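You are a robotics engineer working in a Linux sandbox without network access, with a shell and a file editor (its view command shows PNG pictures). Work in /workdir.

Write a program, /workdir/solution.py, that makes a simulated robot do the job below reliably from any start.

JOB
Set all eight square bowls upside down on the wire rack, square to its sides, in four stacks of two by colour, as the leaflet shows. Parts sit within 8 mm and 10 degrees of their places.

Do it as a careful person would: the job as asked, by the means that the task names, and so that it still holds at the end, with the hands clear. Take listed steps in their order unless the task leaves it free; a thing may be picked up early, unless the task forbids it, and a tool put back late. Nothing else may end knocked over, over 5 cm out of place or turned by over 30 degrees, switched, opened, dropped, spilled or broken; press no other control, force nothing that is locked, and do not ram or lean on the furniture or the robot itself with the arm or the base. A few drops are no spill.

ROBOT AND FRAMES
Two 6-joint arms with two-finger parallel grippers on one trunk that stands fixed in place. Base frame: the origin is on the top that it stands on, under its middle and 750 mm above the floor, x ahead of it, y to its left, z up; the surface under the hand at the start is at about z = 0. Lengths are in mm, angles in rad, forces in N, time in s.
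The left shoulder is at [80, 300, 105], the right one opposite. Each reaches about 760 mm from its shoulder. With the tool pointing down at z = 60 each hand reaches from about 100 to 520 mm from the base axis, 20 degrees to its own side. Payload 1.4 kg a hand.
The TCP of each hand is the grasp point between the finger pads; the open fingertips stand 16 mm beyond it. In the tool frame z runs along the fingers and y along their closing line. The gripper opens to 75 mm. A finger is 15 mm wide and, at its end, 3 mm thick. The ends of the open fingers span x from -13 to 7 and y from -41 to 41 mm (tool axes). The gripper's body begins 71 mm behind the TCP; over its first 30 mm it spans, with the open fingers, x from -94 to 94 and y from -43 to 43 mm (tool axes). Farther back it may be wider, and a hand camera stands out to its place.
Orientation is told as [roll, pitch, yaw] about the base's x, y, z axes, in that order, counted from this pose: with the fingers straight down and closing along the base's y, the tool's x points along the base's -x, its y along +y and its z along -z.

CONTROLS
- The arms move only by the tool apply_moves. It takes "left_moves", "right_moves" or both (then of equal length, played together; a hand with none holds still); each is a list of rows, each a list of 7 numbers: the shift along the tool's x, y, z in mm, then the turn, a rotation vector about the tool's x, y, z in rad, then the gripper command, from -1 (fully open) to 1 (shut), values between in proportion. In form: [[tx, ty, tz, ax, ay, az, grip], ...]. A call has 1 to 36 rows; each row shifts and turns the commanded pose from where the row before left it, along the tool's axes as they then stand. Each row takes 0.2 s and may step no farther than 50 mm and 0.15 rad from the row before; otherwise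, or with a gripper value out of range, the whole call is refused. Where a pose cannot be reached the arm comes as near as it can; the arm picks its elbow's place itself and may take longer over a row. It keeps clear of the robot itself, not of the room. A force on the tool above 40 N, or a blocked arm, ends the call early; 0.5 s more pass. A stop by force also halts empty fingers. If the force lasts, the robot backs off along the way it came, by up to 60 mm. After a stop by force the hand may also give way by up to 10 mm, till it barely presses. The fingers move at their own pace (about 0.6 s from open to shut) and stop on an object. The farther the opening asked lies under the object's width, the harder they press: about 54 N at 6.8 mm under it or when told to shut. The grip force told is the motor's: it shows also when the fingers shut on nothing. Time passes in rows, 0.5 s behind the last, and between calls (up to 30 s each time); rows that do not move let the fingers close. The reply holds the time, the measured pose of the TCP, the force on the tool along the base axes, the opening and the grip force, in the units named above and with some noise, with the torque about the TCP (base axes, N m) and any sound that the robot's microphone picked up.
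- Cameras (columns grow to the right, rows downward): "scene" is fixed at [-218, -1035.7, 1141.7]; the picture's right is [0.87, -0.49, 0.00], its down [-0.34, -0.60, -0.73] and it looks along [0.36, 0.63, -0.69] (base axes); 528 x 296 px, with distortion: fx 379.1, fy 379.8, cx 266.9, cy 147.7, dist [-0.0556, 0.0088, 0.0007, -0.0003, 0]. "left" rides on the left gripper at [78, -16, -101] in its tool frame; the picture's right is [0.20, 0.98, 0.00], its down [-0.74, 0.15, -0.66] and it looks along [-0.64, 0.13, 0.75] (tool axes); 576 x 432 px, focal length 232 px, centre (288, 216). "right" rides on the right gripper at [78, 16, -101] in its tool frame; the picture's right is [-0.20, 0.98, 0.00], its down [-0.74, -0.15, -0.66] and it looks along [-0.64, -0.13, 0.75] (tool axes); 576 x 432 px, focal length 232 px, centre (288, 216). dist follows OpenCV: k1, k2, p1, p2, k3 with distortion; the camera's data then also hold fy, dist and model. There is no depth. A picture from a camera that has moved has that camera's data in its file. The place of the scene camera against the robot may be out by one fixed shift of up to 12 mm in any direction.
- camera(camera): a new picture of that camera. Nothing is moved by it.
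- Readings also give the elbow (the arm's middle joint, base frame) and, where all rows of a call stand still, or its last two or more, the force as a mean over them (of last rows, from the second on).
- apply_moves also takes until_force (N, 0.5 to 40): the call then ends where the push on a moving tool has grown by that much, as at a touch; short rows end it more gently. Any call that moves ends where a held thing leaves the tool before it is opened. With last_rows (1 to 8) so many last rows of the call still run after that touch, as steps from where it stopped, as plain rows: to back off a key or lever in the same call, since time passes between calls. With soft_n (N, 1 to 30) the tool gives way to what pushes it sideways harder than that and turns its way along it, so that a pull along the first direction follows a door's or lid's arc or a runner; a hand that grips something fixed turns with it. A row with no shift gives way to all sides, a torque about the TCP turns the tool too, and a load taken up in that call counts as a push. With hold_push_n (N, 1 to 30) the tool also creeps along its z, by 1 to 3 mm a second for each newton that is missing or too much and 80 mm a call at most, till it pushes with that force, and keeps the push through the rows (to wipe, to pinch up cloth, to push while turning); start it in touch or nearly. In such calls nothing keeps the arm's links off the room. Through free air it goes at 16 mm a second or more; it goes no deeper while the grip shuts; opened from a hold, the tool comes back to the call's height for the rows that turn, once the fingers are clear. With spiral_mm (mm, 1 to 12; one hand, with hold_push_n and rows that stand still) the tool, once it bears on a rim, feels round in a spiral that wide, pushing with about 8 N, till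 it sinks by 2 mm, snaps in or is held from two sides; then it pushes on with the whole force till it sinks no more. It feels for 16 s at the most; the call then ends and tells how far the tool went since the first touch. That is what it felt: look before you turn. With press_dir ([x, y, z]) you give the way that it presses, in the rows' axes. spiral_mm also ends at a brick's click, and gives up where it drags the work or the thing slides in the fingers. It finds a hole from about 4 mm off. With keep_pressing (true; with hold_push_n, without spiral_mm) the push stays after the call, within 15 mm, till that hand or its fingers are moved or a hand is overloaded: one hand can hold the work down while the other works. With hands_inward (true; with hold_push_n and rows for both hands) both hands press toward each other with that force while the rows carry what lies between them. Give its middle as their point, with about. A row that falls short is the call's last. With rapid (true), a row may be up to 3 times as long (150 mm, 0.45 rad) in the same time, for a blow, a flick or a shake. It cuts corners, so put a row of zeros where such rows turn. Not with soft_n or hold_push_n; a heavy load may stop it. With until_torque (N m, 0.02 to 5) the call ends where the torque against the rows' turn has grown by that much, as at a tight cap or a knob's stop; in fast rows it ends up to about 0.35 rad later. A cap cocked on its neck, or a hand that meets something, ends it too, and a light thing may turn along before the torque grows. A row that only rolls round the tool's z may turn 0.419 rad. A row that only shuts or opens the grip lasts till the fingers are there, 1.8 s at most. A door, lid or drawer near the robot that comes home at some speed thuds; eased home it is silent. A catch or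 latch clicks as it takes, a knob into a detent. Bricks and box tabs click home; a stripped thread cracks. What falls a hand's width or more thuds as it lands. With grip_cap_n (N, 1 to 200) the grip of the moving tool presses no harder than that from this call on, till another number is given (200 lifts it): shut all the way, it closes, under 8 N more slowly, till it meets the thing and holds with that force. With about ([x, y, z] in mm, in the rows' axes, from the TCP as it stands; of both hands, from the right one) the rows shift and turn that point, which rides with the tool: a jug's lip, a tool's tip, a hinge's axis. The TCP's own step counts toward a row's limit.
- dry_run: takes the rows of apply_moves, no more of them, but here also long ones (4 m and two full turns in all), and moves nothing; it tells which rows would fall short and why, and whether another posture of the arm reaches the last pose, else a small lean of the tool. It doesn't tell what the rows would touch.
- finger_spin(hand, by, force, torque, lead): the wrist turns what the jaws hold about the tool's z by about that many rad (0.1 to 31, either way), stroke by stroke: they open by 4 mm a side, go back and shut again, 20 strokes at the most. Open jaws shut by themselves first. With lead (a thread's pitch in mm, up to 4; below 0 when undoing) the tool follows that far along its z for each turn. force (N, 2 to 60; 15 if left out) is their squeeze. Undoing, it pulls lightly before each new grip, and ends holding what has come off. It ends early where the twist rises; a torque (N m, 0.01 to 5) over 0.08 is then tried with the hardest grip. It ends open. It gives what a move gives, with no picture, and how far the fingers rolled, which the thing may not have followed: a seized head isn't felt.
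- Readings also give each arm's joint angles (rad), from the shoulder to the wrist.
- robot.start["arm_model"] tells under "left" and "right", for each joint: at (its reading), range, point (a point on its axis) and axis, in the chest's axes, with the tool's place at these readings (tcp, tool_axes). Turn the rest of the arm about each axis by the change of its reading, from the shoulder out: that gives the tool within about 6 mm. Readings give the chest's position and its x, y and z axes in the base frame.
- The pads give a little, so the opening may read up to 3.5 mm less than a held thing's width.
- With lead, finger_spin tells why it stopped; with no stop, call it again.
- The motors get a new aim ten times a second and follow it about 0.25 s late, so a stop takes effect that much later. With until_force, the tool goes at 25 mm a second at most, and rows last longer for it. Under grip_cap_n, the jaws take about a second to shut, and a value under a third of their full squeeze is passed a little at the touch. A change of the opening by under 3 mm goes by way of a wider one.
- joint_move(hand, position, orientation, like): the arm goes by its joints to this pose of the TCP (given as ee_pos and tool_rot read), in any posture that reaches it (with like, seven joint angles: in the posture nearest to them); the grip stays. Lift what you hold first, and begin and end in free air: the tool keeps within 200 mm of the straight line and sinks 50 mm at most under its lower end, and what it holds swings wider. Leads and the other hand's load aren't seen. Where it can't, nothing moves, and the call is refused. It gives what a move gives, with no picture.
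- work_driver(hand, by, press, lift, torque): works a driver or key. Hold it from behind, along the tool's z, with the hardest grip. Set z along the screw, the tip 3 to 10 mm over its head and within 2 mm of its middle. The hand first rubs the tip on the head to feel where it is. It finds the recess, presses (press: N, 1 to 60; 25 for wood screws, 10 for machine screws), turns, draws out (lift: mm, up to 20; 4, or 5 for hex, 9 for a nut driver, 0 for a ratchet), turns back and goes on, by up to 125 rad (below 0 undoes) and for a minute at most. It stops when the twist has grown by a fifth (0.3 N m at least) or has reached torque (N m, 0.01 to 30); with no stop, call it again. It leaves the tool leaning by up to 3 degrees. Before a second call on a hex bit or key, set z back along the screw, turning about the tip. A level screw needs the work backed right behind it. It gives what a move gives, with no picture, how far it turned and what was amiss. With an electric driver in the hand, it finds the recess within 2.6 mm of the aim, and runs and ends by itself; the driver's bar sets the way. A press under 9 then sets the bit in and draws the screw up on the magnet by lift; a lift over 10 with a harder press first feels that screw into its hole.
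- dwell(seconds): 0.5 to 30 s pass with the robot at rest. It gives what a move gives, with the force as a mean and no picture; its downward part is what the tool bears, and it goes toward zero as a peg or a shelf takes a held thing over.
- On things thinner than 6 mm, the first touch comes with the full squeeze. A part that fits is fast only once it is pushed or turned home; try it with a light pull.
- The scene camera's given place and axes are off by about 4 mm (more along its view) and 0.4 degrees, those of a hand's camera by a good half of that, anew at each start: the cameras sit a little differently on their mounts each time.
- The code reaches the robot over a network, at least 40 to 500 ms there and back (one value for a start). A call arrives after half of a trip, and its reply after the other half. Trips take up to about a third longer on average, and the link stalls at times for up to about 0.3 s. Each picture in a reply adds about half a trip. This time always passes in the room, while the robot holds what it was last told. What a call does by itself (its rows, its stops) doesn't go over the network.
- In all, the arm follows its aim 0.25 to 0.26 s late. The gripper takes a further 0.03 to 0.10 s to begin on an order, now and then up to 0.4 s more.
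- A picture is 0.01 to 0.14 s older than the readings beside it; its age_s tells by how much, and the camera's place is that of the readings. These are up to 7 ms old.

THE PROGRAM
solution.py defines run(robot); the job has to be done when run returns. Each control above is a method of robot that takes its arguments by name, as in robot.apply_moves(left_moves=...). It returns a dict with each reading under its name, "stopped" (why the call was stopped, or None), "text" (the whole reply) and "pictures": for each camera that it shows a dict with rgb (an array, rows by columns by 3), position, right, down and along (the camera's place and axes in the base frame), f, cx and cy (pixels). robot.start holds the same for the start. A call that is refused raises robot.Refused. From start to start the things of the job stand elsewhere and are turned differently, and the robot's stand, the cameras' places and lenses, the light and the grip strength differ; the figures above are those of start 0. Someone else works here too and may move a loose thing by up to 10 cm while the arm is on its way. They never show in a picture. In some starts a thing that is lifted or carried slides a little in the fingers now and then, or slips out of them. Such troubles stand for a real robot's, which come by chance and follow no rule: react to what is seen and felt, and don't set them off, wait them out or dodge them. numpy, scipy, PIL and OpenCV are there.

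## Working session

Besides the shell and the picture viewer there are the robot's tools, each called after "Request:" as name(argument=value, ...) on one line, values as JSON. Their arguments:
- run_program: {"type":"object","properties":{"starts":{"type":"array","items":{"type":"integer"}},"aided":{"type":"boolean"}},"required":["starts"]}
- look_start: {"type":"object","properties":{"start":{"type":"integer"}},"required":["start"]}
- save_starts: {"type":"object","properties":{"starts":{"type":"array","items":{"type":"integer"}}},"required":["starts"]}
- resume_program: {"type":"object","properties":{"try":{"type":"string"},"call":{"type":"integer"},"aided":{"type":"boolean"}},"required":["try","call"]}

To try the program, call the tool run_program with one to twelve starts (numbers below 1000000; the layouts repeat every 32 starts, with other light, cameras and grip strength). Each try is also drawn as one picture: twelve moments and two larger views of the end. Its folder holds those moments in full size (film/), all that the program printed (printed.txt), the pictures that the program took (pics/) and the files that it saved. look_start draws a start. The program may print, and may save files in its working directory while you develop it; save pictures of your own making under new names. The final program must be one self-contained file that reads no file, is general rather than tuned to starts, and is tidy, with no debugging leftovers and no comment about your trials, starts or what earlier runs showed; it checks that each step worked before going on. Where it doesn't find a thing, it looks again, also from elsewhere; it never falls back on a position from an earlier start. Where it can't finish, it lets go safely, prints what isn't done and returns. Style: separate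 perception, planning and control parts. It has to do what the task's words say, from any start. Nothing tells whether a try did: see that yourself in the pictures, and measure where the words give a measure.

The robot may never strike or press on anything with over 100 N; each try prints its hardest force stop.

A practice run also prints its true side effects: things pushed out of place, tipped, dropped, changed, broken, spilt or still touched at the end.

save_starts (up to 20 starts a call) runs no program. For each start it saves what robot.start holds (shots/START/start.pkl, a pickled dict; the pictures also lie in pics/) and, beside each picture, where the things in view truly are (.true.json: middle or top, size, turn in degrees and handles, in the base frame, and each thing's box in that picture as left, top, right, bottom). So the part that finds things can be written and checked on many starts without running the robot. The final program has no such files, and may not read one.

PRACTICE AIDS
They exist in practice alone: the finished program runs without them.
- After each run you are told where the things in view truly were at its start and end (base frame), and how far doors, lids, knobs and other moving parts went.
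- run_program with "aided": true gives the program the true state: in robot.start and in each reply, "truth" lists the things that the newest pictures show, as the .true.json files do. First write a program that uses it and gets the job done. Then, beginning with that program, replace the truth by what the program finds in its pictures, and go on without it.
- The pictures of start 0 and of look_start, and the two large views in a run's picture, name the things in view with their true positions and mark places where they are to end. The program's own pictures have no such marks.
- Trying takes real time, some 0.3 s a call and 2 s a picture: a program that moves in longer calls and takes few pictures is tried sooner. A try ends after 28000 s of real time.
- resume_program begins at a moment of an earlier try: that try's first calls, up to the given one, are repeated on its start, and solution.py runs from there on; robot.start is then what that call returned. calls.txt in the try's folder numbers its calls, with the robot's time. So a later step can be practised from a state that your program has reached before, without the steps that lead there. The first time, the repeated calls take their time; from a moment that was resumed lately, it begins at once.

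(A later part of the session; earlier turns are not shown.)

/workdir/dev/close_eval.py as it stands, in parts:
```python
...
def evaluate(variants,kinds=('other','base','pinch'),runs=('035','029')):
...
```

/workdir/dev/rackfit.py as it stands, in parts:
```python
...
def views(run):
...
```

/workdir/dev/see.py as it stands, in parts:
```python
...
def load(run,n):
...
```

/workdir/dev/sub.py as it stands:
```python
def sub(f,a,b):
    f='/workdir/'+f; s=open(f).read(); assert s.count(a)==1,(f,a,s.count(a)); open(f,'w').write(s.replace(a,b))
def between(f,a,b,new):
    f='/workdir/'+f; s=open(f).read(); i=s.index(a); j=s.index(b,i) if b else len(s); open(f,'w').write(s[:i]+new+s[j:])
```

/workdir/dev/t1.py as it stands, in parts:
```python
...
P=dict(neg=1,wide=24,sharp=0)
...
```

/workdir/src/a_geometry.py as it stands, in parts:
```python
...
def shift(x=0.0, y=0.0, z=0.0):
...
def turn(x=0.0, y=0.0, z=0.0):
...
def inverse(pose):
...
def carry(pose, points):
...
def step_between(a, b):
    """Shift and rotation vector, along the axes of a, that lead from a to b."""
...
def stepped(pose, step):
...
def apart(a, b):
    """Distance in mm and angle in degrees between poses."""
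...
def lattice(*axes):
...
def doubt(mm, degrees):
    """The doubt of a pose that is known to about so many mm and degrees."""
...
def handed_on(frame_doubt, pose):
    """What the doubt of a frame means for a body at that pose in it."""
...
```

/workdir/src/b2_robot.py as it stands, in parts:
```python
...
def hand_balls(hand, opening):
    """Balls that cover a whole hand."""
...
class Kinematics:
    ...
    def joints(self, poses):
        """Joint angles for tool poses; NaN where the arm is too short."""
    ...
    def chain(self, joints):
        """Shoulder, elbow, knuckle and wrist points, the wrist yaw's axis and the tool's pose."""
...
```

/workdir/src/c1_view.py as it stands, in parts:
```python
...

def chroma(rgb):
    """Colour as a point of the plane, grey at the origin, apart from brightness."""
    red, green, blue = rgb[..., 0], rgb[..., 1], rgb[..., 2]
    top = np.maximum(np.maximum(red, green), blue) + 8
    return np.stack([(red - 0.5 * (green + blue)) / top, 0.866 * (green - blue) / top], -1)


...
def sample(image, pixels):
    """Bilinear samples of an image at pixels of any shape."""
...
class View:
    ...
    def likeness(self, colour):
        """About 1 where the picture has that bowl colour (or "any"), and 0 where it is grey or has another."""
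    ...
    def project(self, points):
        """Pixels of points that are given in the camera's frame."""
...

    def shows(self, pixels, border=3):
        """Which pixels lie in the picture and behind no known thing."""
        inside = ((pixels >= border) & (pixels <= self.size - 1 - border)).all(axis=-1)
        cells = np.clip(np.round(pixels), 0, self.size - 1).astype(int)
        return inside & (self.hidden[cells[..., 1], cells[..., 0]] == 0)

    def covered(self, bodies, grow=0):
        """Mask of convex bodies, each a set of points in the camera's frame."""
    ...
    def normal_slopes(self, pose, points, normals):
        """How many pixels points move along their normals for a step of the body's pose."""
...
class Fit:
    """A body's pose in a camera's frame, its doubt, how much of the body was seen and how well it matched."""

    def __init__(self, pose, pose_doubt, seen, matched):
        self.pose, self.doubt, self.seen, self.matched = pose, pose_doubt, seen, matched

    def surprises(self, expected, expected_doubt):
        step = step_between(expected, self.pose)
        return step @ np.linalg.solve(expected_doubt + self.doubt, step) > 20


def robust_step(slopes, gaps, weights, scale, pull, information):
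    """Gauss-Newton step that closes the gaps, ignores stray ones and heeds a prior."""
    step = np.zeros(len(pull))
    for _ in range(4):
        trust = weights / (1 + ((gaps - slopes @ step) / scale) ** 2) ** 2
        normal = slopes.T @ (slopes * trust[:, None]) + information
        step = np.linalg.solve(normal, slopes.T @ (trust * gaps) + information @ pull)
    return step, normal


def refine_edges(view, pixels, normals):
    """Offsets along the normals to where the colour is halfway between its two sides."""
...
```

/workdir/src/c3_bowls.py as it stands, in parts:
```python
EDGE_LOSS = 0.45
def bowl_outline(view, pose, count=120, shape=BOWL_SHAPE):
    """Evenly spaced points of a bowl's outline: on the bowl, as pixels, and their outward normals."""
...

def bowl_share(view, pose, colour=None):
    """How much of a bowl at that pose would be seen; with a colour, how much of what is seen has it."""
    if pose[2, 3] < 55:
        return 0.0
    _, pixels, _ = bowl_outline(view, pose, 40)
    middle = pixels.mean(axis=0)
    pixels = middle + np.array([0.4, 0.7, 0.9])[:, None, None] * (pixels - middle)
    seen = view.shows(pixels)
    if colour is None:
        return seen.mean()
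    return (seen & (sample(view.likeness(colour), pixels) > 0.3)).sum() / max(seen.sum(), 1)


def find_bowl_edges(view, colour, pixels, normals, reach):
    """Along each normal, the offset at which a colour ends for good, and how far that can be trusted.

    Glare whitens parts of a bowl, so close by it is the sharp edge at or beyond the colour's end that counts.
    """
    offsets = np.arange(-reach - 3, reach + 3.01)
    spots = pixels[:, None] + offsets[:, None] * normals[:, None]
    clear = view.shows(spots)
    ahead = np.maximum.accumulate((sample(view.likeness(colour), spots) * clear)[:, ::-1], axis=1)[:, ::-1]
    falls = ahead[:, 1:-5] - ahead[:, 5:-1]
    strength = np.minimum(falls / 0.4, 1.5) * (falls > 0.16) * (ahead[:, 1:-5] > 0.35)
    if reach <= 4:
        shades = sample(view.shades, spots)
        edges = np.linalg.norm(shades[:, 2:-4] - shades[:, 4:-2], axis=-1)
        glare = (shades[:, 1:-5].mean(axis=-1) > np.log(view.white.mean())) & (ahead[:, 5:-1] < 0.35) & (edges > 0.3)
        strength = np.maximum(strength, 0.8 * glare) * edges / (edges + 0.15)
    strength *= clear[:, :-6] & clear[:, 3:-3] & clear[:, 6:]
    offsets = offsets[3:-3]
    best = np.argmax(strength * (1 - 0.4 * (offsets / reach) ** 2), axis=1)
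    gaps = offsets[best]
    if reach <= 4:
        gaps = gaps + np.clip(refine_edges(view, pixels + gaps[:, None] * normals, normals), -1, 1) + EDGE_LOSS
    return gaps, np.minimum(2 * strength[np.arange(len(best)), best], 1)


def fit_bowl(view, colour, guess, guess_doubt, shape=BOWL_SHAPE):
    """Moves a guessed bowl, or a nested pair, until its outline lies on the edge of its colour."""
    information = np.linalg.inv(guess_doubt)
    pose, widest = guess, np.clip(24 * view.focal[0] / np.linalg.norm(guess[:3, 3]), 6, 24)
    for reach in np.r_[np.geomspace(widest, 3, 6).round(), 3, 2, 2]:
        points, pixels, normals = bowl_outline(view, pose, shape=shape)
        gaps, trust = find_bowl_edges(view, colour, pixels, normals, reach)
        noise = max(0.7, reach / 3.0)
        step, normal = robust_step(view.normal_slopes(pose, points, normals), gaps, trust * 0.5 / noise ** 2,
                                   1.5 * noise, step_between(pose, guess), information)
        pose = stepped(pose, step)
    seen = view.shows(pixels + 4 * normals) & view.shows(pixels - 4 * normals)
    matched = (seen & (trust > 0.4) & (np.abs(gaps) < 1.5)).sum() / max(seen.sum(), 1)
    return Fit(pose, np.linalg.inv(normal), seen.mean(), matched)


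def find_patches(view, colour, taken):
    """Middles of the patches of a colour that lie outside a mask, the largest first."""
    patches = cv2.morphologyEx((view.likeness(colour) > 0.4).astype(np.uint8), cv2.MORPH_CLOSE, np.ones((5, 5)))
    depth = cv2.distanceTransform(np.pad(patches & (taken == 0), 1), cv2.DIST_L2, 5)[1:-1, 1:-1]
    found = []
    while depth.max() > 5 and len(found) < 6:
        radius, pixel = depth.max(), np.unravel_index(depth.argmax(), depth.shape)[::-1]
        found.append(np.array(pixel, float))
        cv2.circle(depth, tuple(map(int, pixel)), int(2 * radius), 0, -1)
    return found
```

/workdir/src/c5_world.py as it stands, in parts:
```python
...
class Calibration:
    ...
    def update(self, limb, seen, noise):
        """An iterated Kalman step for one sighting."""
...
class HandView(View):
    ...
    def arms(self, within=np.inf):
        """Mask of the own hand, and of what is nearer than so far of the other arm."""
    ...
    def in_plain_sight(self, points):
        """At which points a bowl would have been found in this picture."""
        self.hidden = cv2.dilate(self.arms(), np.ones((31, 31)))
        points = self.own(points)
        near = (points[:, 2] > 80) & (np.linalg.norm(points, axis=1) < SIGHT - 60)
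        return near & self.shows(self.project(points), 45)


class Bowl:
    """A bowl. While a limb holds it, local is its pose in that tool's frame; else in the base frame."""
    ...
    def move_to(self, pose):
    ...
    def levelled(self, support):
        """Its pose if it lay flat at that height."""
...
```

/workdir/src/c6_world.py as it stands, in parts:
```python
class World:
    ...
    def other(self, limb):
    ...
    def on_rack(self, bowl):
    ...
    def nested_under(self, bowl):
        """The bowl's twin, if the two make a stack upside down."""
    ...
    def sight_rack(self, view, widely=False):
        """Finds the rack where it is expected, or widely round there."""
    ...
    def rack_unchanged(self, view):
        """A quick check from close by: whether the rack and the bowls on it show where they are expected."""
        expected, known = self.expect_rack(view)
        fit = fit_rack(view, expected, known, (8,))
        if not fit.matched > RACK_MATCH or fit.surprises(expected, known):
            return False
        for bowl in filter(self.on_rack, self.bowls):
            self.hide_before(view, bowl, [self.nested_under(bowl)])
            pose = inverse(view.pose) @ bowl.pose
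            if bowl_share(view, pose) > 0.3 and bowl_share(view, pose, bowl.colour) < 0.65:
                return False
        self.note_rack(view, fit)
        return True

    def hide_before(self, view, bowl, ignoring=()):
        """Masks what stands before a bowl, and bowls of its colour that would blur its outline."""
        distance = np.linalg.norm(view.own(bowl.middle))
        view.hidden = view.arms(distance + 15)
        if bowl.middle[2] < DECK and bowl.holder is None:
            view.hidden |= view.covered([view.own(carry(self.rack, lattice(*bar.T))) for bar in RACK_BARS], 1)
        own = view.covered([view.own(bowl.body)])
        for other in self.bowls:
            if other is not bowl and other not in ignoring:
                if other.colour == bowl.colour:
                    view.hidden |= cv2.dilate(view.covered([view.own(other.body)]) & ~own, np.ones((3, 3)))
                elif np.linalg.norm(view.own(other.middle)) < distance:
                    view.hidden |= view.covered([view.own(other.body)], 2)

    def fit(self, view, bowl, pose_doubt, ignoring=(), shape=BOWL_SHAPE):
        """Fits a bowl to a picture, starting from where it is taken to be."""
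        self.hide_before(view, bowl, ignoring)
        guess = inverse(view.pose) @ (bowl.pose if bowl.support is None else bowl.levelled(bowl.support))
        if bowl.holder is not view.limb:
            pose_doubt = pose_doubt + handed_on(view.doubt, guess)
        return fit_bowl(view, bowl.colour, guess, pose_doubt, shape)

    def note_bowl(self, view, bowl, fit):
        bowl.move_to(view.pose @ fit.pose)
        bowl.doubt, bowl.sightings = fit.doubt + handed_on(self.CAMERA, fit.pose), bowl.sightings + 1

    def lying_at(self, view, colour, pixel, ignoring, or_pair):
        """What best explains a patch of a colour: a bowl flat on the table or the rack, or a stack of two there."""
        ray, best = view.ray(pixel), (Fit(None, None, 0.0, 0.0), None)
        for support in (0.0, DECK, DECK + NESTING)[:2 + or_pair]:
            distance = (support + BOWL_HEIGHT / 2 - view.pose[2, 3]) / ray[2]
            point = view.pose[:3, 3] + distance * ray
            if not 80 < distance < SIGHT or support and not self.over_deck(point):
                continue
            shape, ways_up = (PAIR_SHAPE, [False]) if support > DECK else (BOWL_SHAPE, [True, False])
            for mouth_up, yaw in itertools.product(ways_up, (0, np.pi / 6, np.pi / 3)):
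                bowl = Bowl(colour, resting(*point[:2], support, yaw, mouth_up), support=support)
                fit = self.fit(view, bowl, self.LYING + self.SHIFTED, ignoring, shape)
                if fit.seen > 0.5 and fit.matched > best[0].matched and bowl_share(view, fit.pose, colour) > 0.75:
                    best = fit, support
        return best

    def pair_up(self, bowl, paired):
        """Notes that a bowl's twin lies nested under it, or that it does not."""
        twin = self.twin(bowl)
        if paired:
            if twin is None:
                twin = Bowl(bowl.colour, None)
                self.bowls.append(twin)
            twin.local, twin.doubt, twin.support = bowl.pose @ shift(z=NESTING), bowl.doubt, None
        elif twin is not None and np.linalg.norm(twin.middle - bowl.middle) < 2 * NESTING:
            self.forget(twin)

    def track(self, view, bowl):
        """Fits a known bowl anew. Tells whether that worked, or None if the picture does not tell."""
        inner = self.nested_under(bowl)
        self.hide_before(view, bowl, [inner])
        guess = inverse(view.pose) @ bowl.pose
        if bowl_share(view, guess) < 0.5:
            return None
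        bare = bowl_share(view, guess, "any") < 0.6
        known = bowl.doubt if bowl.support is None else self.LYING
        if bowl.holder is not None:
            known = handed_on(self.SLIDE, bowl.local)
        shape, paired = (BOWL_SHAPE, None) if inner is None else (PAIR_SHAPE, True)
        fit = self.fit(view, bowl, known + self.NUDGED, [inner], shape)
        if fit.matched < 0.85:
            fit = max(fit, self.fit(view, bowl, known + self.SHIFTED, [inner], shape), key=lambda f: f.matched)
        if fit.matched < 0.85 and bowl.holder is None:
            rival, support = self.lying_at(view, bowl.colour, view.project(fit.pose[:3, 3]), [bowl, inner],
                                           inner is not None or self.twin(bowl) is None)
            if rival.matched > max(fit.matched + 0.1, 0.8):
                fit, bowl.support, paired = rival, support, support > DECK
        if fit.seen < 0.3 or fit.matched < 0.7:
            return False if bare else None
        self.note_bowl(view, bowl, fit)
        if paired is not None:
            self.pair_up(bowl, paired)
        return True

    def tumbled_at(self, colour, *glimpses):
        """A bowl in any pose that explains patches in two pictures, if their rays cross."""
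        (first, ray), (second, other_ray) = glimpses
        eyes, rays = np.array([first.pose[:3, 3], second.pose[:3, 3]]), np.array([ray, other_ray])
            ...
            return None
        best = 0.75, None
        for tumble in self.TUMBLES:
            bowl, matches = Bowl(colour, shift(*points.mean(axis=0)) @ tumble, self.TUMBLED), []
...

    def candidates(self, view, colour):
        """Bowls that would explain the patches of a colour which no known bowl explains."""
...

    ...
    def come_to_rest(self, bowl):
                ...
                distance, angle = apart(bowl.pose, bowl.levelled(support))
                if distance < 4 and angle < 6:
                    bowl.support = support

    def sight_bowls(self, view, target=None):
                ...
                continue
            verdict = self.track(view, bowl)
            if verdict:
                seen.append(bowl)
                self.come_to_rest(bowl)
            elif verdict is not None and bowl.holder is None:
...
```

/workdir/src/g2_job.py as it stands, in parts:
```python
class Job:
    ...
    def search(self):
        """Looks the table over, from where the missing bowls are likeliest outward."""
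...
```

```bash
cd /workdir/dev; sed -i '$d' t1.py; sed -i '$d' t1.py; cat > t2.py <<'E'
exec(open('t1.py').read())
items,res=evaluate({'a':lambda:P.update(neg=.15,wide=24)})
for i,r in zip(items,res['a']):
    if np.linalg.norm(r[:3])>(4.4 if i[2]=='base' else 7) or abs(r[3])>3: print(i[:3],np.round(r,1))
E
python t2.py
```

```text
other a            n 228 ok 1.00 med 3.04 p90 4.34 top [5.2 5.4 5.5 5.5 5.9] tilt p90 1.5 [2.3 2.3 2.5 3.2]
base  a            n 81 ok 0.96 med 1.76 p90 2.95 top [3.4 4.5 4.8 5.9 8.8] tilt p90 1.4 [ 1.5  2.4  7.  10.5]
pinch a            n 138 ok 0.99 med 2.77 p90 4.76 top [10.5 10.5 12.7 23.4 25.3] tilt p90 1.3 [ 4.6  5.2 18.1 21.5]
('029_start7', 334, 'pinch') [-10.   -7.7   1.5   0.1   1. ]
('035_start11', 41, 'pinch') [-3.8  6.4  2.5  2.   1. ]
('035_start13', 166, 'base') [ 1.5 -0.  -4.3 -1.3  1. ]
('035_start13', 194, 'other') [ 5.3  1.1 -0.2  3.2  1. ]
('035_start13', 215, 'base') [-0.   0.9 -4.7 -1.5  1. ]
('035_start6', 269, 'pinch') [21.1 -2.5 13.8 18.1  0. ]
('035_start6', 272, 'pinch') [18.3 -1.8 14.6 21.5  0. ]
('035_start6', 273, 'pinch') [-6.5 -8.3 -0.2  4.6  1. ]
('035_start6', 275, 'pinch') [ -0.7 -10.4   1.2  -5.2   1. ]
('035_start8', 352, 'base') [ -8.4  -0.1  -2.5 -10.5   1. ]
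('035_start9', 431, 'base') [-5.8  0.  -1.1 -7.   1. ]
```

```bash
cd /workdir/dev; grep -h "out of reach" ../runs/035_start{10,12,6}/trace.txt | cut -c1-150; python - <<'E'
from see import *
for run,ns in (('035_start8',(258,260,276,555,556,572)),('035_start10',None),('035_start12',None),('035_start6',None)):
    M=[json.loads(l) for l in open(f'/workdir/runs/{run}/moves.jsonl')]
    if ns is None: ns=[int(l.split()[0]) for l in open(f'/workdir/runs/{run}/trace.txt') if 'out of reach' in l]
    fs=sorted(glob.glob(f'/workdir/runs/{run}/views/*.pkl'))
    for m in M:
        if m['n'] in ns:
            f=max(f for f in fs if int(f[-8:-4])<=m['n']); W=pickle.load(open(f,'rb'))[0]; l=W.limbs[m['hand']]
            q=np.array(m['cmd'][-1]); (s,e,k,w),_,P=l.told.chain(q)
            print(run[4:],m['n'],m['hand'],'cmd',q.round(2),'q',np.round(m['q'],2),'tcp',P[:3,3].round(),'wrist',w.round(),'cam',(P@l.told_mount)[:3,3].round(),'other',W.other(l).joints.round(1))
E
```

```text
291  617.7 !! apply_moves 36.4 35.9 None ['right hand out of reach, approached as far as the arm can: row 1 (row 1: the arm would mee']
293  619.9 !! apply_moves 36.4 36.1 None ['right hand out of reach, approached as far as the arm can: row 1 (row 1: the arm would mee']
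295  622.2 !! apply_moves 36.4 36.0 None ['right hand out of reach, approached as far as the arm can: row 1 (row 1: the arm would mee']
251  519.9 !! apply_moves 35.6 67.1 None ['left hand out of reach, approached as far as the arm can: row 2 (row 2: the arm would meet']
253  522.0 !! apply_moves 35.6 67.1 None ['left hand out of reach, approached as far as the arm can: row 1 (row 1: the arm would meet']
255  524.1 !! apply_moves 35.6 67.1 None ['left hand out of reach, approached as far as the arm can: row 1 (row 1: the arm would meet']
257  526.1 !! apply_moves 35.6 67.1 None ['left hand out of reach, approached as far as the arm can: row 1 (row 1: the arm would meet']
450  687.9 !! apply_moves 74.6 5.9 None ['right hand out of reach, approached as far as the arm can: row 3 (row 3: the arm would mee']
454  693.3 !! apply_moves 74.6 5.9 None ['right hand out of reach, approached as far as the arm can: row 3 (row 3: the arm would mee']
459  699.5 !! apply_moves 74.6 5.9 None ['right hand out of reach, approached as far as the arm can: row 4 (row 4: the arm would mee']
start8 258 right cmd [ 1.78 -0.68  2.1   1.36 -0.14 -0.43] q [ 1.78 -0.68  2.11  1.36 -0.16 -0.43] tcp [  70. -147.  112.] wrist [  33. -173.  278.] cam [  96. -252.  181.] other [-1.2  0.3  1.3  1.2 -0.2 -0.4]
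start8 260 right cmd [ 1.74 -0.67  2.28  1.17 -0.13 -0.49] q [ 1.76 -0.69  2.21  1.26 -0.15 -0.45] tcp [  75. -142.   66.] wrist [  37. -169.  232.] cam [ 103. -246.  136.] other [-0.  -0.4  1.5  1.2 -0.  -0. ]
start8 556 right cmd [ 1.54 -0.87  2.37  1.27 -0.02 -0.77] q [ 1.56 -0.86  2.33  1.31 -0.04 -0.74] tcp [  98. -173.   59.] wrist [  63. -203.  225.] cam [ 136. -274.  129.] other [ 0.  -0.4  1.5  1.2 -0.   0. ]
start10 291 right cmd [ 1.66 -0.81  2.44  1.15  0.02 -1.03] q [ 1.68 -0.84  2.42  1.14  0.01 -1.03] tcp [  81. -154.   39.] wrist [  51. -194.  203.] cam [ 150. -233.  113.] other [-0.  -0.3  1.5  1.2 -0.  -0. ]
start10 293 right cmd [ 1.67 -0.82  2.44  1.15  0.01 -1.02] q [ 1.66 -0.83  2.42  1.13  0.01 -1.04] tcp [  82. -153.   40.] wrist [  50. -195.  204.] cam [ 150. -234.  114.] other [-0.  -0.3  1.5  1.2 -0.  -0. ]
start10 295 right cmd [ 1.67 -0.82  2.44  1.15  0.01 -1.02] q [ 1.65 -0.82  2.42  1.13  0.01 -1.04] tcp [  82. -153.   40.] wrist [  50. -195.  204.] cam [ 150. -234.  114.] other [-0.  -0.3  1.5  1.2 -0.  -0. ]
start12 251 left cmd [ 1.13 -0.35  2.24  1.02 -0.31  0.07] q [ 1.15 -0.37  2.18  1.09 -0.31  0.1 ] tcp [181. 444.  37.] wrist [140. 469. 203.] cam [119. 362. 115.] other [-0.  -0.4  1.5  1.2  0.   0. ]
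start12 253 left cmd [ 1.13 -0.35  2.24  1.02 -0.31  0.07] q [ 1.15 -0.37  2.18  1.09 -0.32  0.1 ] tcp [181. 444.  37.] wrist [140. 469. 203.] cam [119. 362. 115.] other [-0.  -0.4  1.5  1.2  0.   0. ]
start12 255 left cmd [ 1.13 -0.35  2.24  1.02 -0.31  0.07] q [ 1.15 -0.37  2.18  1.09 -0.32  0.1 ] tcp [181. 444.  37.] wrist [140. 469. 203.] cam [119. 362. 115.] other [-0.  -0.4  1.5  1.2  0.   0. ]
start12 257 left cmd [ 1.13 -0.35  2.24  1.02 -0.31  0.07] q [ 1.16 -0.37  2.18  1.09 -0.32  0.1 ] tcp [181. 444.  37.] wrist [140. 469. 203.] cam [119. 362. 115.] other [-0.  -0.4  1.5  1.2  0.   0. ]
start6 459 right cmd [-1.88 -0.39  2.36  0.8   0.6  -0.34] q [-1.87 -0.43  2.27  0.93  0.59 -0.34] tcp [  81. -508.   31.] wrist [   6. -470.  182.] cam [  48. -392.   74.] other [ 0.  -0.3  1.5  1.2 -0.  -0. ]
```

```bash
cd /workdir/dev; cat > selfc.py <<'E'
from see import *
def seg(p,a,b):
    t=np.clip((p-a)@(b-a)/((b-a)@(b-a)),0,1); return np.linalg.norm(p-a-t[:,None]*(b-a),axis=1)
rows=[]
for d in sorted(glob.glob('/workdir/runs/035_*')+glob.glob('/workdir/runs/029_*')+glob.glob('/workdir/runs/022_*')):
    M=[json.loads(l) for l in open(d+'/moves.jsonl')]
    bad=[int(l.split()[0]) for l in open(d+'/trace.txt') if 'out of reach' in l and 'would mee' in l]
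    W=pickle.load(open(sorted(glob.glob(d+'/views/*.pkl'))[0],'rb'))[0]
    for m in M:
        l=W.limbs[m['hand']]; q=np.array(m['cmd'][-1]); (s,e,k,w),_,P=l.told.chain(q); B=hand_balls(l.name,36); c=carry(P,B[:,:3]); r=B[:,3]; b=l.told.base
        cam=slice(2,7)
        f=[(np.hypot(c[:,0],c[:,1])-r).min(), (seg(c,b*[1,1,0],b)-r)[cam].min(), (seg(c,s,e)-r)[cam].min(), (seg(c,b*[1,1,0],b)-r)[7:].min(),(seg(c,s,e)-r)[7:].min(),q[2]*100]
        rows.append((m['n'] in bad,*f))
        if m['n'] in bad: print(d[-9:],m['n'],np.round(f))
R=np.array(rows); ok=R[R[:,0]==0,1:]
print('trunk, cam-base, cam-upper, hand-base, hand-upper, elbow'); 
for k in range(5): print(k,ok[np.argsort(ok[:,k])[:7]].round().tolist())
E
python selfc.py
```

```text
5_start10 291 [104.  95.  83.  79.  59. 244.]
5_start10 293 [104.  94.  82.  79.  59. 244.]
5_start10 295 [104.  94.  82.  79.  59. 244.]
5_start12 251 [349.  56.  38. 158. 138. 224.]
5_start12 253 [349.  56.  38. 158. 138. 224.]
5_start12 255 [349.  56.  38. 158. 138. 224.]
5_start12 257 [349.  56.  38. 158. 138. 224.]
35_start6 459 [360.  59.  45. 154. 135. 236.]
35_start8 260 [ 81.  53.  43. 111.  92. 228.]
35_start8 262 [ 81.  53.  43. 111.  92. 228.]
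35_start8 264 [ 81.  53.  43. 111.  92. 228.]
35_start8 266 [ 81.  53.  43. 111.  92. 228.]
35_start8 556 [119.  67.  63.  75.  56. 237.]
35_start8 558 [119.  67.  63.  75.  56. 237.]
35_start8 560 [119.  67.  63.  75.  56. 237.]
35_start8 562 [119.  67.  63.  75.  56. 237.]
35_start8 581 [113.  73.  68.  81.  61. 244.]
35_start8 583 [113.  73.  68.  81.  61. 244.]
35_start8 585 [113.  72.  67.  81.  61. 244.]
35_start8 587 [115.  71.  66.  79.  59. 244.]
trunk, cam-base, cam-upper, hand-base, hand-upper, elbow
0 [[56.0, 226.0, 208.0, 253.0, 233.0, 218.0], [57.0, 332.0, 301.0, 296.0, 263.0, 177.0], [57.0, 332.0, 301.0, 296.0, 263.0, 177.0], [57.0, 331.0, 296.0, 304.0, 259.0, 158.0], [60.0, 334.0, 298.0, 307.0, 260.0, 157.0], [60.0, 225.0, 209.0, 224.0, 204.0, 219.0], [60.0, 225.0, 209.0, 224.0, 204.0, 219.0]]
1 [[115.0, 53.0, 47.0, 100.0, 83.0, 227.0], [209.0, 54.0, 44.0, 126.0, 106.0, 234.0], [116.0, 55.0, 48.0, 100.0, 83.0, 226.0], [208.0, 56.0, 45.0, 130.0, 110.0, 234.0], [216.0, 57.0, 44.0, 131.0, 111.0, 226.0], [197.0, 57.0, 50.0, 113.0, 93.0, 238.0], [200.0, 58.0, 50.0, 113.0, 93.0, 239.0]]
2 [[350.0, 62.0, 43.0, 161.0, 142.0, 215.0], [209.0, 54.0, 44.0, 126.0, 106.0, 234.0], [216.0, 57.0, 44.0, 131.0, 111.0, 226.0], [208.0, 56.0, 45.0, 130.0, 110.0, 234.0], [311.0, 62.0, 45.0, 153.0, 133.0, 223.0], [311.0, 62.0, 45.0, 153.0, 133.0, 223.0], [315.0, 65.0, 46.0, 154.0, 134.0, 216.0]]
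3 [[151.0, 82.0, 74.0, 72.0, 57.0, 224.0], [152.0, 85.0, 77.0, 74.0, 59.0, 221.0], [162.0, 98.0, 82.0, 76.0, 56.0, 245.0], [159.0, 95.0, 80.0, 77.0, 57.0, 245.0], [159.0, 95.0, 80.0, 77.0, 57.0, 245.0], [124.0, 87.0, 65.0, 80.0, 63.0, 217.0], [125.0, 88.0, 66.0, 81.0, 64.0, 217.0]]
4 [[162.0, 98.0, 82.0, 76.0, 56.0, 245.0], [151.0, 82.0, 74.0, 72.0, 57.0, 224.0], [159.0, 95.0, 80.0, 77.0, 57.0, 245.0], [159.0, 95.0, 80.0, 77.0, 57.0, 245.0], [152.0, 85.0, 77.0, 74.0, 59.0, 221.0], [114.0, 71.0, 66.0, 81.0, 62.0, 235.0], [124.0, 87.0, 65.0, 80.0, 63.0, 217.0]]
```

```bash
cd /workdir/dev; python - <<'E'
from sub import *
sub('src/c1_view.py','''def chroma(rgb):''','''# Marks in a picture's mask: what hides a thing, and what has the same colour as it.
HIDING, ALIKE = 1, 2


def chroma(rgb):''')
sub('src/c1_view.py','''    def shows(self, pixels, border=3):
        """Which pixels lie in the picture and behind no known thing."""
        inside = ((pixels >= border) & (pixels <= self.size - 1 - border)).all(axis=-1)
        cells = np.clip(np.round(pixels), 0, self.size - 1).astype(int)
        return inside & (self.hidden[cells[..., 1], cells[..., 0]] == 0)
''','''    def shows(self, pixels, marks=HIDING, border=3):
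        """Which pixels lie in the picture and bear none of these marks."""
        inside = ((pixels >= border) & (pixels <= self.size - 1 - border)).all(axis=-1)
        cells = np.clip(np.round(pixels), 0, self.size - 1).astype(int)
        return inside & (self.hidden[cells[..., 1], cells[..., 0]] & marks == 0)
''')
sub('src/c1_view.py','''    """A body's pose in a camera's frame, its doubt, how much of the body was seen and how well it matched."""''','''    """A body's pose, its doubt, how much of the body was seen and how well it matched."""''')
between('src/c3_bowls.py','def bowl_share','def find_bowl_edges','''def bowl_share(view, pose, colour=None):
    """How much of a bowl at that pose would be seen; with a colour, how much of what is seen has it."""
    pose = inverse(view.pose) @ pose
    if pose[2, 3] < 55:
        return 0.0
    _, pixels, _ = bowl_outline(view, pose, 40)
    middle = pixels.mean(axis=0)
    pixels = middle + np.array([0.4, 0.7, 0.9])[:, None, None] * (pixels - middle)
    seen = view.shows(pixels)
    if colour is None:
        return seen.mean()
    return (seen & (sample(view.likeness(colour), pixels) > 0.3)).sum() / max(seen.sum(), 1)


''')
sub('src/c3_bowls.py','''    clear = view.shows(spots)
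''','''    clear = view.shows(spots, HIDING | ALIKE * (offsets > 0))
''')
sub('src/c3_bowls.py','''    Glare whitens parts of a bowl, so close by it is the sharp edge at or beyond the colour's end that counts.
''','''    Glare whitens parts of a bowl. So from afar an early end counts for little, and close by it is the
    sharp edge at or beyond the colour's end that counts.
''')
sub('src/c3_bowls.py','''    gaps = offsets[best]
    if reach <= 4:
        gaps = gaps + np.clip(refine_edges(view, pixels + gaps[:, None] * normals, normals), -1, 1) + EDGE_LOSS
    return gaps, np.minimum(2 * strength[np.arange(len(best)), best], 1)
''','''    gaps, trust = offsets[best], np.minimum(2 * strength[np.arange(len(best)), best], 1)
    if reach > 4:
        return gaps, np.where(gaps < -1, 0.2, 1) * trust
    return gaps + np.clip(refine_edges(view, pixels + gaps[:, None] * normals, normals), -1, 1) + EDGE_LOSS, trust
''')
between('src/c3_bowls.py','def fit_bowl','def find_patches','''def fit_bowl(views, colour, guess, guess_doubt, shape=BOWL_SHAPE):
    """Moves a guessed bowl, or a nested pair, until in each picture its outline lies on the edge of its colour."""
    pose, information = guess, np.linalg.inv(guess_doubt)
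    widest = [np.clip(24 * view.focal[0] / apart(view.pose, guess)[0], 6, 24) for view in views]
    for reaches in (*np.geomspace(widest, 3, 6).round(), *np.outer((3, 2, 2), np.ones(len(views)))):
        rows, seen, found = [], [], []
        for view, reach in zip(views, reaches):
            own = inverse(view.pose) @ pose
            points, pixels, normals = bowl_outline(view, own, shape=shape)
            gaps, trust = find_bowl_edges(view, colour, pixels, normals, reach)
            rows.append(np.c_[np.c_[view.normal_slopes(own, points, normals), gaps] / max(0.7, reach / 3), 0.5 * trust])
            seen.append(view.shows(pixels + 4 * normals, HIDING | ALIKE) & view.shows(pixels - 4 * normals))
            found.append(seen[-1] & (trust > 0.4) & (np.abs(gaps) < 1.5))
        rows = np.vstack(rows)
        step, normal = robust_step(rows[:, :6], rows[:, 6], rows[:, 7], 1.5, step_between(pose, guess), information)
        pose = stepped(pose, step)
    return Fit(pose, np.linalg.inv(normal), np.mean(seen), np.sum(found) / max(np.sum(seen), 1))


''')
sub('src/c5_world.py','view.shows' if 0 else 'self.shows(self.project(points), 45)','self.shows(self.project(points), border=45)')
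E
grep -n "shows(" ../src/*.py; cat mock.py | head -150
```

```text
../src/c1_view.py:75:    def shows(self, pixels, marks=HIDING, border=3):
../src/c3_bowls.py:27:    seen = view.shows(pixels)
../src/c3_bowls.py:41:    clear = view.shows(spots, HIDING | ALIKE * (offsets > 0))
../src/c3_bowls.py:70:            seen.append(view.shows(pixels + 4 * normals, HIDING | ALIKE) & view.shows(pixels - 4 * normals))
../src/c4_rack.py:28:    use = (np.minimum(first[:, 2], last[:, 2]) > 30) & (lengths > 4) & view.shows((a + b) / 2, 6)
../src/c4_rack.py:44:    suits *= ndimage.minimum_filter1d(view.shows(spots).all(axis=2).astype(np.float32), 9, axis=1)
../src/c5_world.py:104:        return near & self.shows(self.project(points), border=45)
"""crude offline robot for logic tests"""
from lib import *
RGB={'pink':(215,125,125),'yellow':(215,170,50),'green':(95,190,40),'blue':(70,135,190)}
class Mock:
    class Refused(Exception): pass
    def __init__(s,i,seed=0,trouble=0.0):
        s.rng=np.random.default_rng(seed+i); st=shot(i); s.trouble=trouble
        s.told={h:Kinematics(st,h) for h in HANDS}
        s.true={h:s.told[h].corrected(Calibration.ARM*s.rng.standard_normal(18)*np.r_[.3,.3,.3,1,1,1,[.6]*12]) for h in HANDS}
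        s.q={h:Limb(st,h).joints for h in HANDS}; s.cmd=dict(s.q); s.w={h:75. for h in HANDS}; s.g={h:75. for h in HANDS}
        s.mount={h:Limb(st,h).told_mount for h in HANDS}
        t=truth(i); cols=['yellow']*2+['pink']*2+['green']*2+['blue']*2
        s.rack=shift(*[x for x in t if 'rack' in x['name']][0]['centre'][:2])
        s.bowls=[dict(c=c,pose=resting(*x['centre'][:2],0,np.radians(x['yaw']),True),by={}) for c,x in zip(cols,[x for x in t if 'square' in x['name']])]
        s.time=0; s.calls=0; s.pics=0; s.least=99; s.events=[]
        s.start=dict(st); s.start.update(s.reply()); s.start['pictures']={h:s.picture(h) for h in HANDS}
    def tool(s,h): return s.true[h].pose(s.q[h])
    def reply(s,stopped=None):
        r=dict(stopped=stopped,text=stopped or "",clock=s.time,left_grasp_force=0,right_grasp_force=0,left_contact_force=[0,0,0],right_contact_force=[0,0,0])
        for h in HANDS:
            p=s.told[h].pose(s.q[h]); r[h+'_ee_pos']=p[:3,3]; r[h+'_tool_rot']=Rotation.from_matrix(p[:3,:3]@TOOL_DOWN).as_euler('xyz'); r[h+'_grip_width']=s.w[h]; r[h+'_joint angles']=[0]*7
        return r
    def picture(s,h):
        eye=inverse(s.tool(h)@s.mount[h]); items=[]; K=2
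        def px(p): return np.round(((p[:,:2]/p[:,2:]*232+[288,216])*K-.5).clip(-9000,9000)*8).astype(np.int32)
        def body(p,c):
            p=carry(eye,p); d=np.linalg.norm(p.mean(0)); p=p[p[:,2]>10]
            if len(p)>2: items.append((d,cv2.convexHull(px(p)),c))
        for b in s.bowls: body(carry(b['pose'],BOWL_SHAPE),RGB[b['c']])
        for bar in RACK_BARS:
            ax=np.argmax(bar[1]-bar[0]); m=np.linspace(bar[0,ax],bar[1,ax],6)
            for a,b in zip(m,m[1:]):
                c=bar.copy(); c[:,ax]=a,b; body(carry(s.rack,lattice(*c.T)),(120,120,120))
        for a,b in RACK_WIRES:
            m=np.linspace(a,b,4)
            for u,v in zip(m,m[1:]):
                n=len(items); body(carry(s.rack,np.vstack([u+lattice(*[(-1,1)]*3),v+lattice(*[(-1,1)]*3)])),(130,130,130))
                if len(items)>n: items[-1]=(items[-1][0]+70,)+items[-1][1:]
        for g in HANDS:
            for p in hand_bodies(s.w[g]): body(carry(s.tool(g),p),(30,30,30))
        im=np.full((432*K,576*K,3),190,np.uint8)
        for d,hull,c in sorted(items,key=lambda x:-x[0]): cv2.fillConvexPoly(im,hull,c,shift=3)
        im=cv2.resize(im,(576,432),interpolation=cv2.INTER_AREA); P=s.told[h].pose(s.q[h])@s.mount[h]
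        return dict(rgb=im,f=232.,cx=288.,cy=216.,position=P[:3,3],right=P[:3,0],down=P[:3,1],along=P[:3,2])
    def camera(s,camera): s.pics+=1; return dict(pictures={camera:s.picture(camera)})
    def joint_move(s,hand,position,orientation,like):
        s.calls+=1; s.time+=.8; s.cmd[hand]=s.told[hand].joints(frame(Rotation.from_euler('xyz',orientation).as_matrix()@TOOL_DOWN,position)); return s.reply()
    def fall(s,b,scatter=0):
        p=b['pose']; up=p[2,2]>0; xy=p[:2,3]+scatter*s.rng.standard_normal(2); e=p[:2,np.argmin(abs(p[2,:2]))]; yaw=np.arctan2(e[1],e[0])
        if scatter>10: up=s.rng.random()<.5
        for _ in range(200):
            loc=carry(inverse(s.rack),[*xy,0])[:2]; sup=DECK if (abs(loc)<RACK_HALF-[0,20]).all() and p[2,3]>DECK else 0.
            near=[o for o in s.bowls if o is not b and abs(o['pose'][2,3]-22-sup)<15 and np.abs(carry(inverse(o['pose']),[*xy,0])[:2]).max()<92]
            if near and np.linalg.norm(near[0]['pose'][:2,3]-xy)<12 and (near[0]['pose'][2,2]>0)==up: b['pose']=shift(z=10)@near[0]['pose']; return
            if not near and (sup or (abs(loc)>RACK_HALF+50).any() or not scatter): break
            if not scatter: s.events.append('set on other'); break
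            xy=xy+8*s.rng.standard_normal(2)
        if not scatter and abs(p[2,3]-22-sup-3)>5: s.events.append(f'release height {p[2,3]-22-sup:.1f}')
        b['pose']=resting(*xy,sup,yaw,up)
    def apply_moves(s,grip_cap_n=None,rapid=False,**k):
        s.calls+=1; s.time+=.5; assert len({len(r) for r in k.values()})==1 and all(1<=len(r)<=36 for r in k.values())
        for h,row in [(n[:-6],r) for rs in zip(*k.values()) for n,r in zip(k,rs)]:
            row=np.array(row); s.time+=.2/len(k)
            if not (np.linalg.norm(row[:3])<=50*(1+2*rapid) and np.linalg.norm(row[3:6])<=.15*(1+2*rapid)): raise s.Refused(f'row {row}')
            c=s.told[h].joints(stepped(s.told[h].pose(s.cmd[h]),row[:6]))
            if s.told[h].slack(c)<-.001: s.events.append('out of reach'); return s.reply('out of reach')
            s.cmd[h]=c; play=np.array([4,5,11,10,8,5])*1e-3; before=s.tool(h); s.q[h]=np.clip(s.q[h],c-play,c+play); T=s.tool(h)
            g=37.5*(1-row[6]); held=[b for b in s.bowls if h in b['by']]
            for b in held:
                b['pose']=T@b['by'][h]
                if s.rng.random()<s.trouble*apart(before,T)[0]/3000 and len(b['by'])==1:
                    if s.rng.random()<.5:
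                        b['by'][h]=turn(y=s.rng.normal(0,.1))@shift(s.rng.normal(0,2),0,0)@b['by'][h]; s.events.append('slide')
                    else:
                        b['by']={}; s.fall(b,5 if T[2,3]<100 or s.rng.random()<.4 else 40); s.w[h]=g; s.events.append('drop'); return s.reply(f'stopped ({h} hand): the held thing left')
            if g>s.g[h]+1:
                s.w[h]=g
                for b in held:
                    del b['by'][h]
                    if not b['by']: s.fall(b)
            elif g<s.g[h]-1:
                s.w[h]=g
                for b in s.bowls:
                    L=inverse(b['pose'])@T; tip=carry(L,[4,0,15])
                    if g<10 and 38<np.abs(L[:2,3]).max()<51 and 8<L[2,3]<28: b['by'][h]=inverse(L); s.w[h]=3.6
                    if 55<g<70 and np.hypot(*tip[:2])<9 and -11<tip[2]<2:
                        b['by'][h]=inverse(shift(0,0,-9-tip[2])@L); s.w[h]=73.1; s.events.append(('cup',tip.round(1))) if abs(tip[2]+5.5)>4.5 else 0
            s.g[h]=g
            m,r=s.true[h].balls(s.q[h],hand_balls(h,s.w[h])); o=OTHER[h]; m2,r2=s.true[o].balls(s.q[o],hand_balls(o,s.w[o]))
            gs=[rack_distance(m,s.rack)-r,ball_distance(m,m2,r2)-r,m[:,2]-r,*[bowl_distance(m[:21],b['pose'])-r[:21] for b in s.bowls if not b['by']]]
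            gap=min(g.min() for g in gs)
            if gap<3 and os.environ.get('V'): k=int(np.argmin([g.min() for g in gs])); print(f'   {s.time:.0f} tight',h,round(gap,1),'thing',k,'ball',gs[k].argmin(),m[gs[k].argmin()].round(),s.q[h].round(2))
            for b in held:
                if b['by'] and abs(b['pose'][2,2])<.95: gap=min(gap,rack_distance(carry(b['pose'],BOWL_SHAPE),s.rack).min())
            s.least=min(s.least,gap)
        return s.reply()
    def verdict(s):
        out=[]
        for c in STACKS:
            for k,b in enumerate(sorted([b for b in s.bowls if b['c']==c],key=lambda b:b['pose'][2,3])):
                P=s.rack@resting(*STACKS[c],DECK+10*k,0,False); out.append(apart(P,alike(b['pose'],P)))
        return np.array(out).max(0).round(1)
if __name__=='__main__':
    import lib; lib.EDGE_LOSS=-.25
    from drive import drive
    tr=float(os.environ.get('TR',0))
    for i in map(int,sys.argv[1:]):
        d=f'/tmp/mock{i}'; os.system(f'rm -rf {d}; mkdir -p {d}'); os.chdir(d)
        m=Mock(i,int(os.environ.get('SEED',0)),tr); t=time.time(); drive(m,int(os.environ.get('STEPS',0)),save=bool(os.environ.get('SAVE')))
        print('==',i,m.verdict(),f'robot {m.time:.0f}s calls {m.calls} pics {m.pics} cpu {time.time()-t:.0f} least {m.least:.1f}',m.events,flush=True)
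```

```bash
cd /workdir/dev; python - <<'E'
from sub import *
sub('src/c4_rack.py','view.shows((a + b) / 2, 6)','view.shows((a + b) / 2, border=6)')
f='src/c6_world.py'
sub(f,'''            pose = inverse(view.pose) @ bowl.pose
            if bowl_share(view, pose) > 0.3 and bowl_share(view, pose, bowl.colour) < 0.65:''','''            if bowl_share(view, bowl.pose) > 0.3 and bowl_share(view, bowl.pose, bowl.colour) < 0.65:''')
between(f,'    def hide_before','    def lying_at','''    def hide_before(self, view, bowl, ignoring=()):
        """Masks what stands before a bowl, and marks its twin, which would blur its outline."""
        distance = np.linalg.norm(view.own(bowl.middle))
        view.hidden = view.arms(distance + 15)
        if bowl.middle[2] < DECK and bowl.holder is None:
            view.hidden |= view.covered([view.own(carry(self.rack, lattice(*bar.T))) for bar in RACK_BARS], 1)
        for other in self.bowls:
            if other is not bowl and other not in ignoring:
                if other.colour == bowl.colour or np.linalg.norm(view.own(other.middle)) < distance:
                    view.hidden |= view.covered([view.own(other.body)], 2) * (ALIKE if other.colour == bowl.colour else HIDING)

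    def fit(self, view, bowl, pose_doubt, ignoring=(), shape=BOWL_SHAPE):
        """Fits a bowl to a picture, starting from where it is taken to be."""
        self.hide_before(view, bowl, ignoring)
        guess = bowl.pose if bowl.support is None else bowl.levelled(bowl.support)
        if bowl.holder is not view.limb:
            pose_doubt = pose_doubt + handed_on(view.doubt, inverse(view.pose) @ guess)
        return fit_bowl([view], bowl.colour, guess, pose_doubt, shape)

    def note_bowl(self, view, bowl, fit):
        bowl.move_to(fit.pose)
        bowl.doubt = fit.doubt + handed_on(self.CAMERA, inverse(view.pose) @ fit.pose)
        bowl.sightings += 1

''')
sub(f,'''        guess = inverse(view.pose) @ bowl.pose
        if bowl_share(view, guess) < 0.5:
            return None
        bare = bowl_share(view, guess, "any") < 0.6
''','''        if bowl_share(view, bowl.pose) < 0.5:
            return None
        bare = bowl_share(view, bowl.pose, "any") < 0.6
''')
sub(f,'view.project(fit.pose[:3, 3]), [bowl, inner]','view.project(view.own(fit.pose[:3, 3])), [bowl, inner]')
E
cat > t3.py <<'E'
from close_eval import *
evaluate({'new':lambda:0})
E
python t3.py
cat > verd.py <<'E'
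from see import *
import re
res=collections.defaultdict(list)
for d in sorted(glob.glob('/workdir/runs/035_*')):
    run=d.split('/')[-1]; L=open(d+'/trace.txt').read().split('\n'); R=None
    rk=None
    for f in sorted(glob.glob(d+'/views/*.pkl'))[:8]:
        for t in pickle.load(open(f,'rb'))[3] or []:
            if 'rack' in t['name']: R=shift(*t['centre'][:2])@turn(z=np.radians(t['yaw']+90))
    for i,l in enumerate(L):
        m=re.search(r'== lower (\w+) (\w+)',l)
        if not m: continue
        ns=[]
        for k in L[i+1:i+40]:
            if '== take' in k or '== search' in k or 'recover' in k: break
            if re.search(r'rack \w+ True',k): ns.append(int(k.split()[0]))
        if len(ns)<2: continue
        ns=ns[:2]; vs=[]; trs=[]
        for n in ns:
            W,_,v,tr=load(run,n); W.sight_rack(v); vs.append(v); trs+=[t for t in tr or [] if 'square' in t['name']]
            if n==ns[0]: W0=W
        b=[b for b in W0.bowls if b.colour==m[2] and b.support is None and W0.on_rack(b)]
        if not b or not trs: continue
        b=max(b,key=lambda b:b.middle[2]); p=carry(inverse(W.rack),b.middle)
        t=max([t for t in trs if np.linalg.norm(carry(inverse(R),t['centre'])-p)<25],key=lambda t:t['centre'][2],default=None)
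        if t is None: continue
        c=carry(inverse(R),t['centre']); inner=W0.nested_under(b)
        if inner is not None and c[2]<176: continue
        def note(k,f):
            P=inverse(W.rack)@f.pose; r=(*(P[:3,3]-c),np.degrees(np.arccos(P[2,2]))-t['tilt'],f.matched,f.seen); res[k].append(r)
            if t['tilt']<178 or f.matched<.8: print(run,ns,k,t['tilt'],np.round(r,2))
        for v in vs: W0.hide_before(v,b)
        note('single'+'U'*(inner is not None),fit_bowl(vs,b.colour,b.pose,doubt(8,10)))
        if inner is not None:
            for v in vs: W0.hide_before(v,b,[inner])
            note('pair',fit_bowl(vs,b.colour,b.pose,doubt(8,10),PAIR_SHAPE))
for k,r in res.items():
    r=np.array(r); print(k,len(r),'mean',r.mean(0).round(2),'sd',r.std(0).round(2),'max',np.abs(r).max(0).round(1),'min',r.min(0)[4:].round(2))
E
python verd.py
```

```text
other new          n 228 ok 1.00 med 3.01 p90 4.27 top [5.1 5.2 5.4 5.7 5.9] tilt p90 1.5 [2.4 2.8 3.3 3.3]
base  new          n 81 ok 0.96 med 1.76 p90 2.94 top [3.4 4.4 4.7 6.1 8.7] tilt p90 1.4 [ 1.6  2.3  6.8 10.5]
pinch new          n 138 ok 0.99 med 2.76 p90 4.76 top [10.5 10.5 12.7 23.4 25.3] tilt p90 1.3 [ 4.6  5.2 18.1 21.5]
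035_start3 [299, 301] singleU 177 [-0.73  0.01  1.49 -1.91  0.89  0.68]
035_start3 [299, 301] pair 177 [-0.88  0.39  1.58 -0.78  0.94  0.75]
035_start8 [320, 322] singleU 171 [ 2.9   1.73 -0.79 -0.29  0.84  0.59]
035_start8 [320, 322] pair 171 [-0.67 -0.87 -2.36  1.86  0.77  0.75]
035_start8 [625, 627] singleU 180 [ -6.73  -2.45   3.94 -10.62   0.78   0.59]
single 27 mean [-0.28  0.22 -0.25 -1.46  0.96  0.92] sd [0.74 0.55 1.12 0.64 0.02 0.09] max [2.4 1.5 3.2 2.9 1.  1. ] min [0.91 0.66]
singleU 28 mean [-0.18 -0.    0.45 -3.37  0.89  0.62] sd [2.17 1.27 1.27 2.59 0.05 0.07] max [ 6.7  2.6  3.9 12.2  1.   0.8] min [0.78 0.43]
pair 28 mean [-0.16  0.16  0.38 -1.75  0.95  0.78] sd [0.88 0.84 1.2  1.24 0.05 0.08] max [2.  1.7 3.7 4.7 1.  0.9] min [0.77 0.59]
```

```bash
cd /workdir/dev; python - <<'E'
from sub import *
f='src/c6_world.py'
sub(f,'''        ray, best = view.ray(pixel), (Fit(None, None, 0.0, 0.0), None)''','''        ray, best = view.ray(pixel), (NO_FIT, None)''')
sub('src/c1_view.py','''def robust_step(''','''NO_FIT = Fit(None, None, 0.0, 0.0)


def robust_step(''')
sub(f,'''        if paired:
            if twin is None:
                twin = Bowl(bowl.colour, None)
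                self.bowls.append(twin)
            twin.local, twin.doubt, twin.support = bowl.pose @ shift(z=NESTING), bowl.doubt, None
''','''        if paired:
            if twin is None:
                twin = Bowl(bowl.colour, None)
                self.bowls.append(twin)
            twin.local, twin.doubt, twin.support = bowl.pose @ shift(z=NESTING), bowl.doubt, DECK
''')
sub(f,'''        shape, paired = (BOWL_SHAPE, None) if inner is None else (PAIR_SHAPE, True)
''','''        shape, paired = (BOWL_SHAPE, None) if inner is None else (PAIR_SHAPE, True)
''')
sub(f,'''        if paired is not None:
            self.pair_up(bowl, paired)
        return True
''','''        if paired is not None and bowl.support is not None:
            self.pair_up(bowl, paired)
        return True

    def best_fit(self, bowl, guesses, inner=None):
        """The best fit of a bowl, alone or on a nested twin, to all the pictures that are kept of it."""
        for view in bowl.views:
            self.hide_before(view, bowl, [inner])
        fits = [fit_bowl(bowl.views, bowl.colour, guess, self.TUMBLED, PAIR_SHAPE if inner else BOWL_SHAPE)
                for guess in guesses]
        fits = [fit for fit in fits if fit.seen > 0.35
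                and all(bowl_share(view, fit.pose, bowl.colour) > 0.75 for view in bowl.views)]
        return max(fits, key=lambda fit: fit.matched, default=NO_FIT)

    def study(self, view, bowl):
        """Fits a bowl that may lie in any way to this picture and the last ones at once; tells whether that worked."""
        self.hide_before(view, bowl)
        if apart(view.pose, bowl.pose)[0] < 200 or bowl_share(view, bowl.pose) < 0.5:
            return False
        bowl.views = [view] + bowl.views[:3]
        if len(bowl.views) == 1:
            return False
        inner = self.nested_under(bowl)
        fit = self.best_fit(bowl, [bowl.pose], inner)
        if fit.matched < 0.85 or bowl.askew or not bowl.sightings:
            rival = self.best_fit(bowl, shift(*bowl.middle) @ self.TUMBLES)
            fit = rival if rival.matched > fit.matched + (0.1 if inner else 0.0) else fit
        if fit.matched < 0.75:
            bowl.views = [view]
            return False
        self.note_bowl(view, bowl, fit)
        return True
''')
between(f,'        best = 0.75, None\n        for tumble','    def candidates','''        bowl = Bowl(colour, shift(*points.mean(axis=0)))
        bowl.views = [first]
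        return bowl if self.study(second, bowl) else None

''')
sub(f,'''                if distance < 4 and angle < 6:
                    bowl.support = support
''','''                if distance < 4 and angle < 6:
                    bowl.support, bowl.views = support, []
''')
sub(f,'''            verdict = self.track(view, bowl)
            if verdict:
                seen.append(bowl)
''','''            verdict, sightings = self.track(view, bowl), bowl.sightings
            if verdict is not False and bowl.holder is None and bowl.support is None and self.study(view, bowl):
                verdict, bowl.sightings = True, sightings + (not verdict)
            if verdict:
                seen.append(bowl)
''')
E
sed -n '/def track/,/def best_fit/p' ../src/c6_world.py
```

```text
    def track(self, view, bowl):
        """Fits a known bowl anew. Tells whether that worked, or None if the picture does not tell."""
        inner = self.nested_under(bowl)
        self.hide_before(view, bowl, [inner])
        if bowl_share(view, bowl.pose) < 0.5:
            return None
        bare = bowl_share(view, bowl.pose, "any") < 0.6
        known = bowl.doubt if bowl.support is None else self.LYING
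        if bowl.holder is not None:
            known = handed_on(self.SLIDE, bowl.local)
        shape, paired = (BOWL_SHAPE, None) if inner is None else (PAIR_SHAPE, True)
        fit = self.fit(view, bowl, known + self.NUDGED, [inner], shape)
        if fit.matched < 0.85:
            fit = max(fit, self.fit(view, bowl, known + self.SHIFTED, [inner], shape), key=lambda f: f.matched)
        if fit.matched < 0.85 and bowl.holder is None:
            rival, support = self.lying_at(view, bowl.colour, view.project(view.own(fit.pose[:3, 3])), [bowl, inner],
                                           inner is not None or self.twin(bowl) is None)
            if rival.matched > max(fit.matched + 0.1, 0.8):
                fit, bowl.support, paired = rival, support, support > DECK
        if fit.seen < 0.3 or fit.matched < 0.7:
            return False if bare else None
        self.note_bowl(view, bowl, fit)
        if paired is not None and bowl.support is not None:
            self.pair_up(bowl, paired)
        return True

    def best_fit(self, bowl, guesses, inner=None):
```

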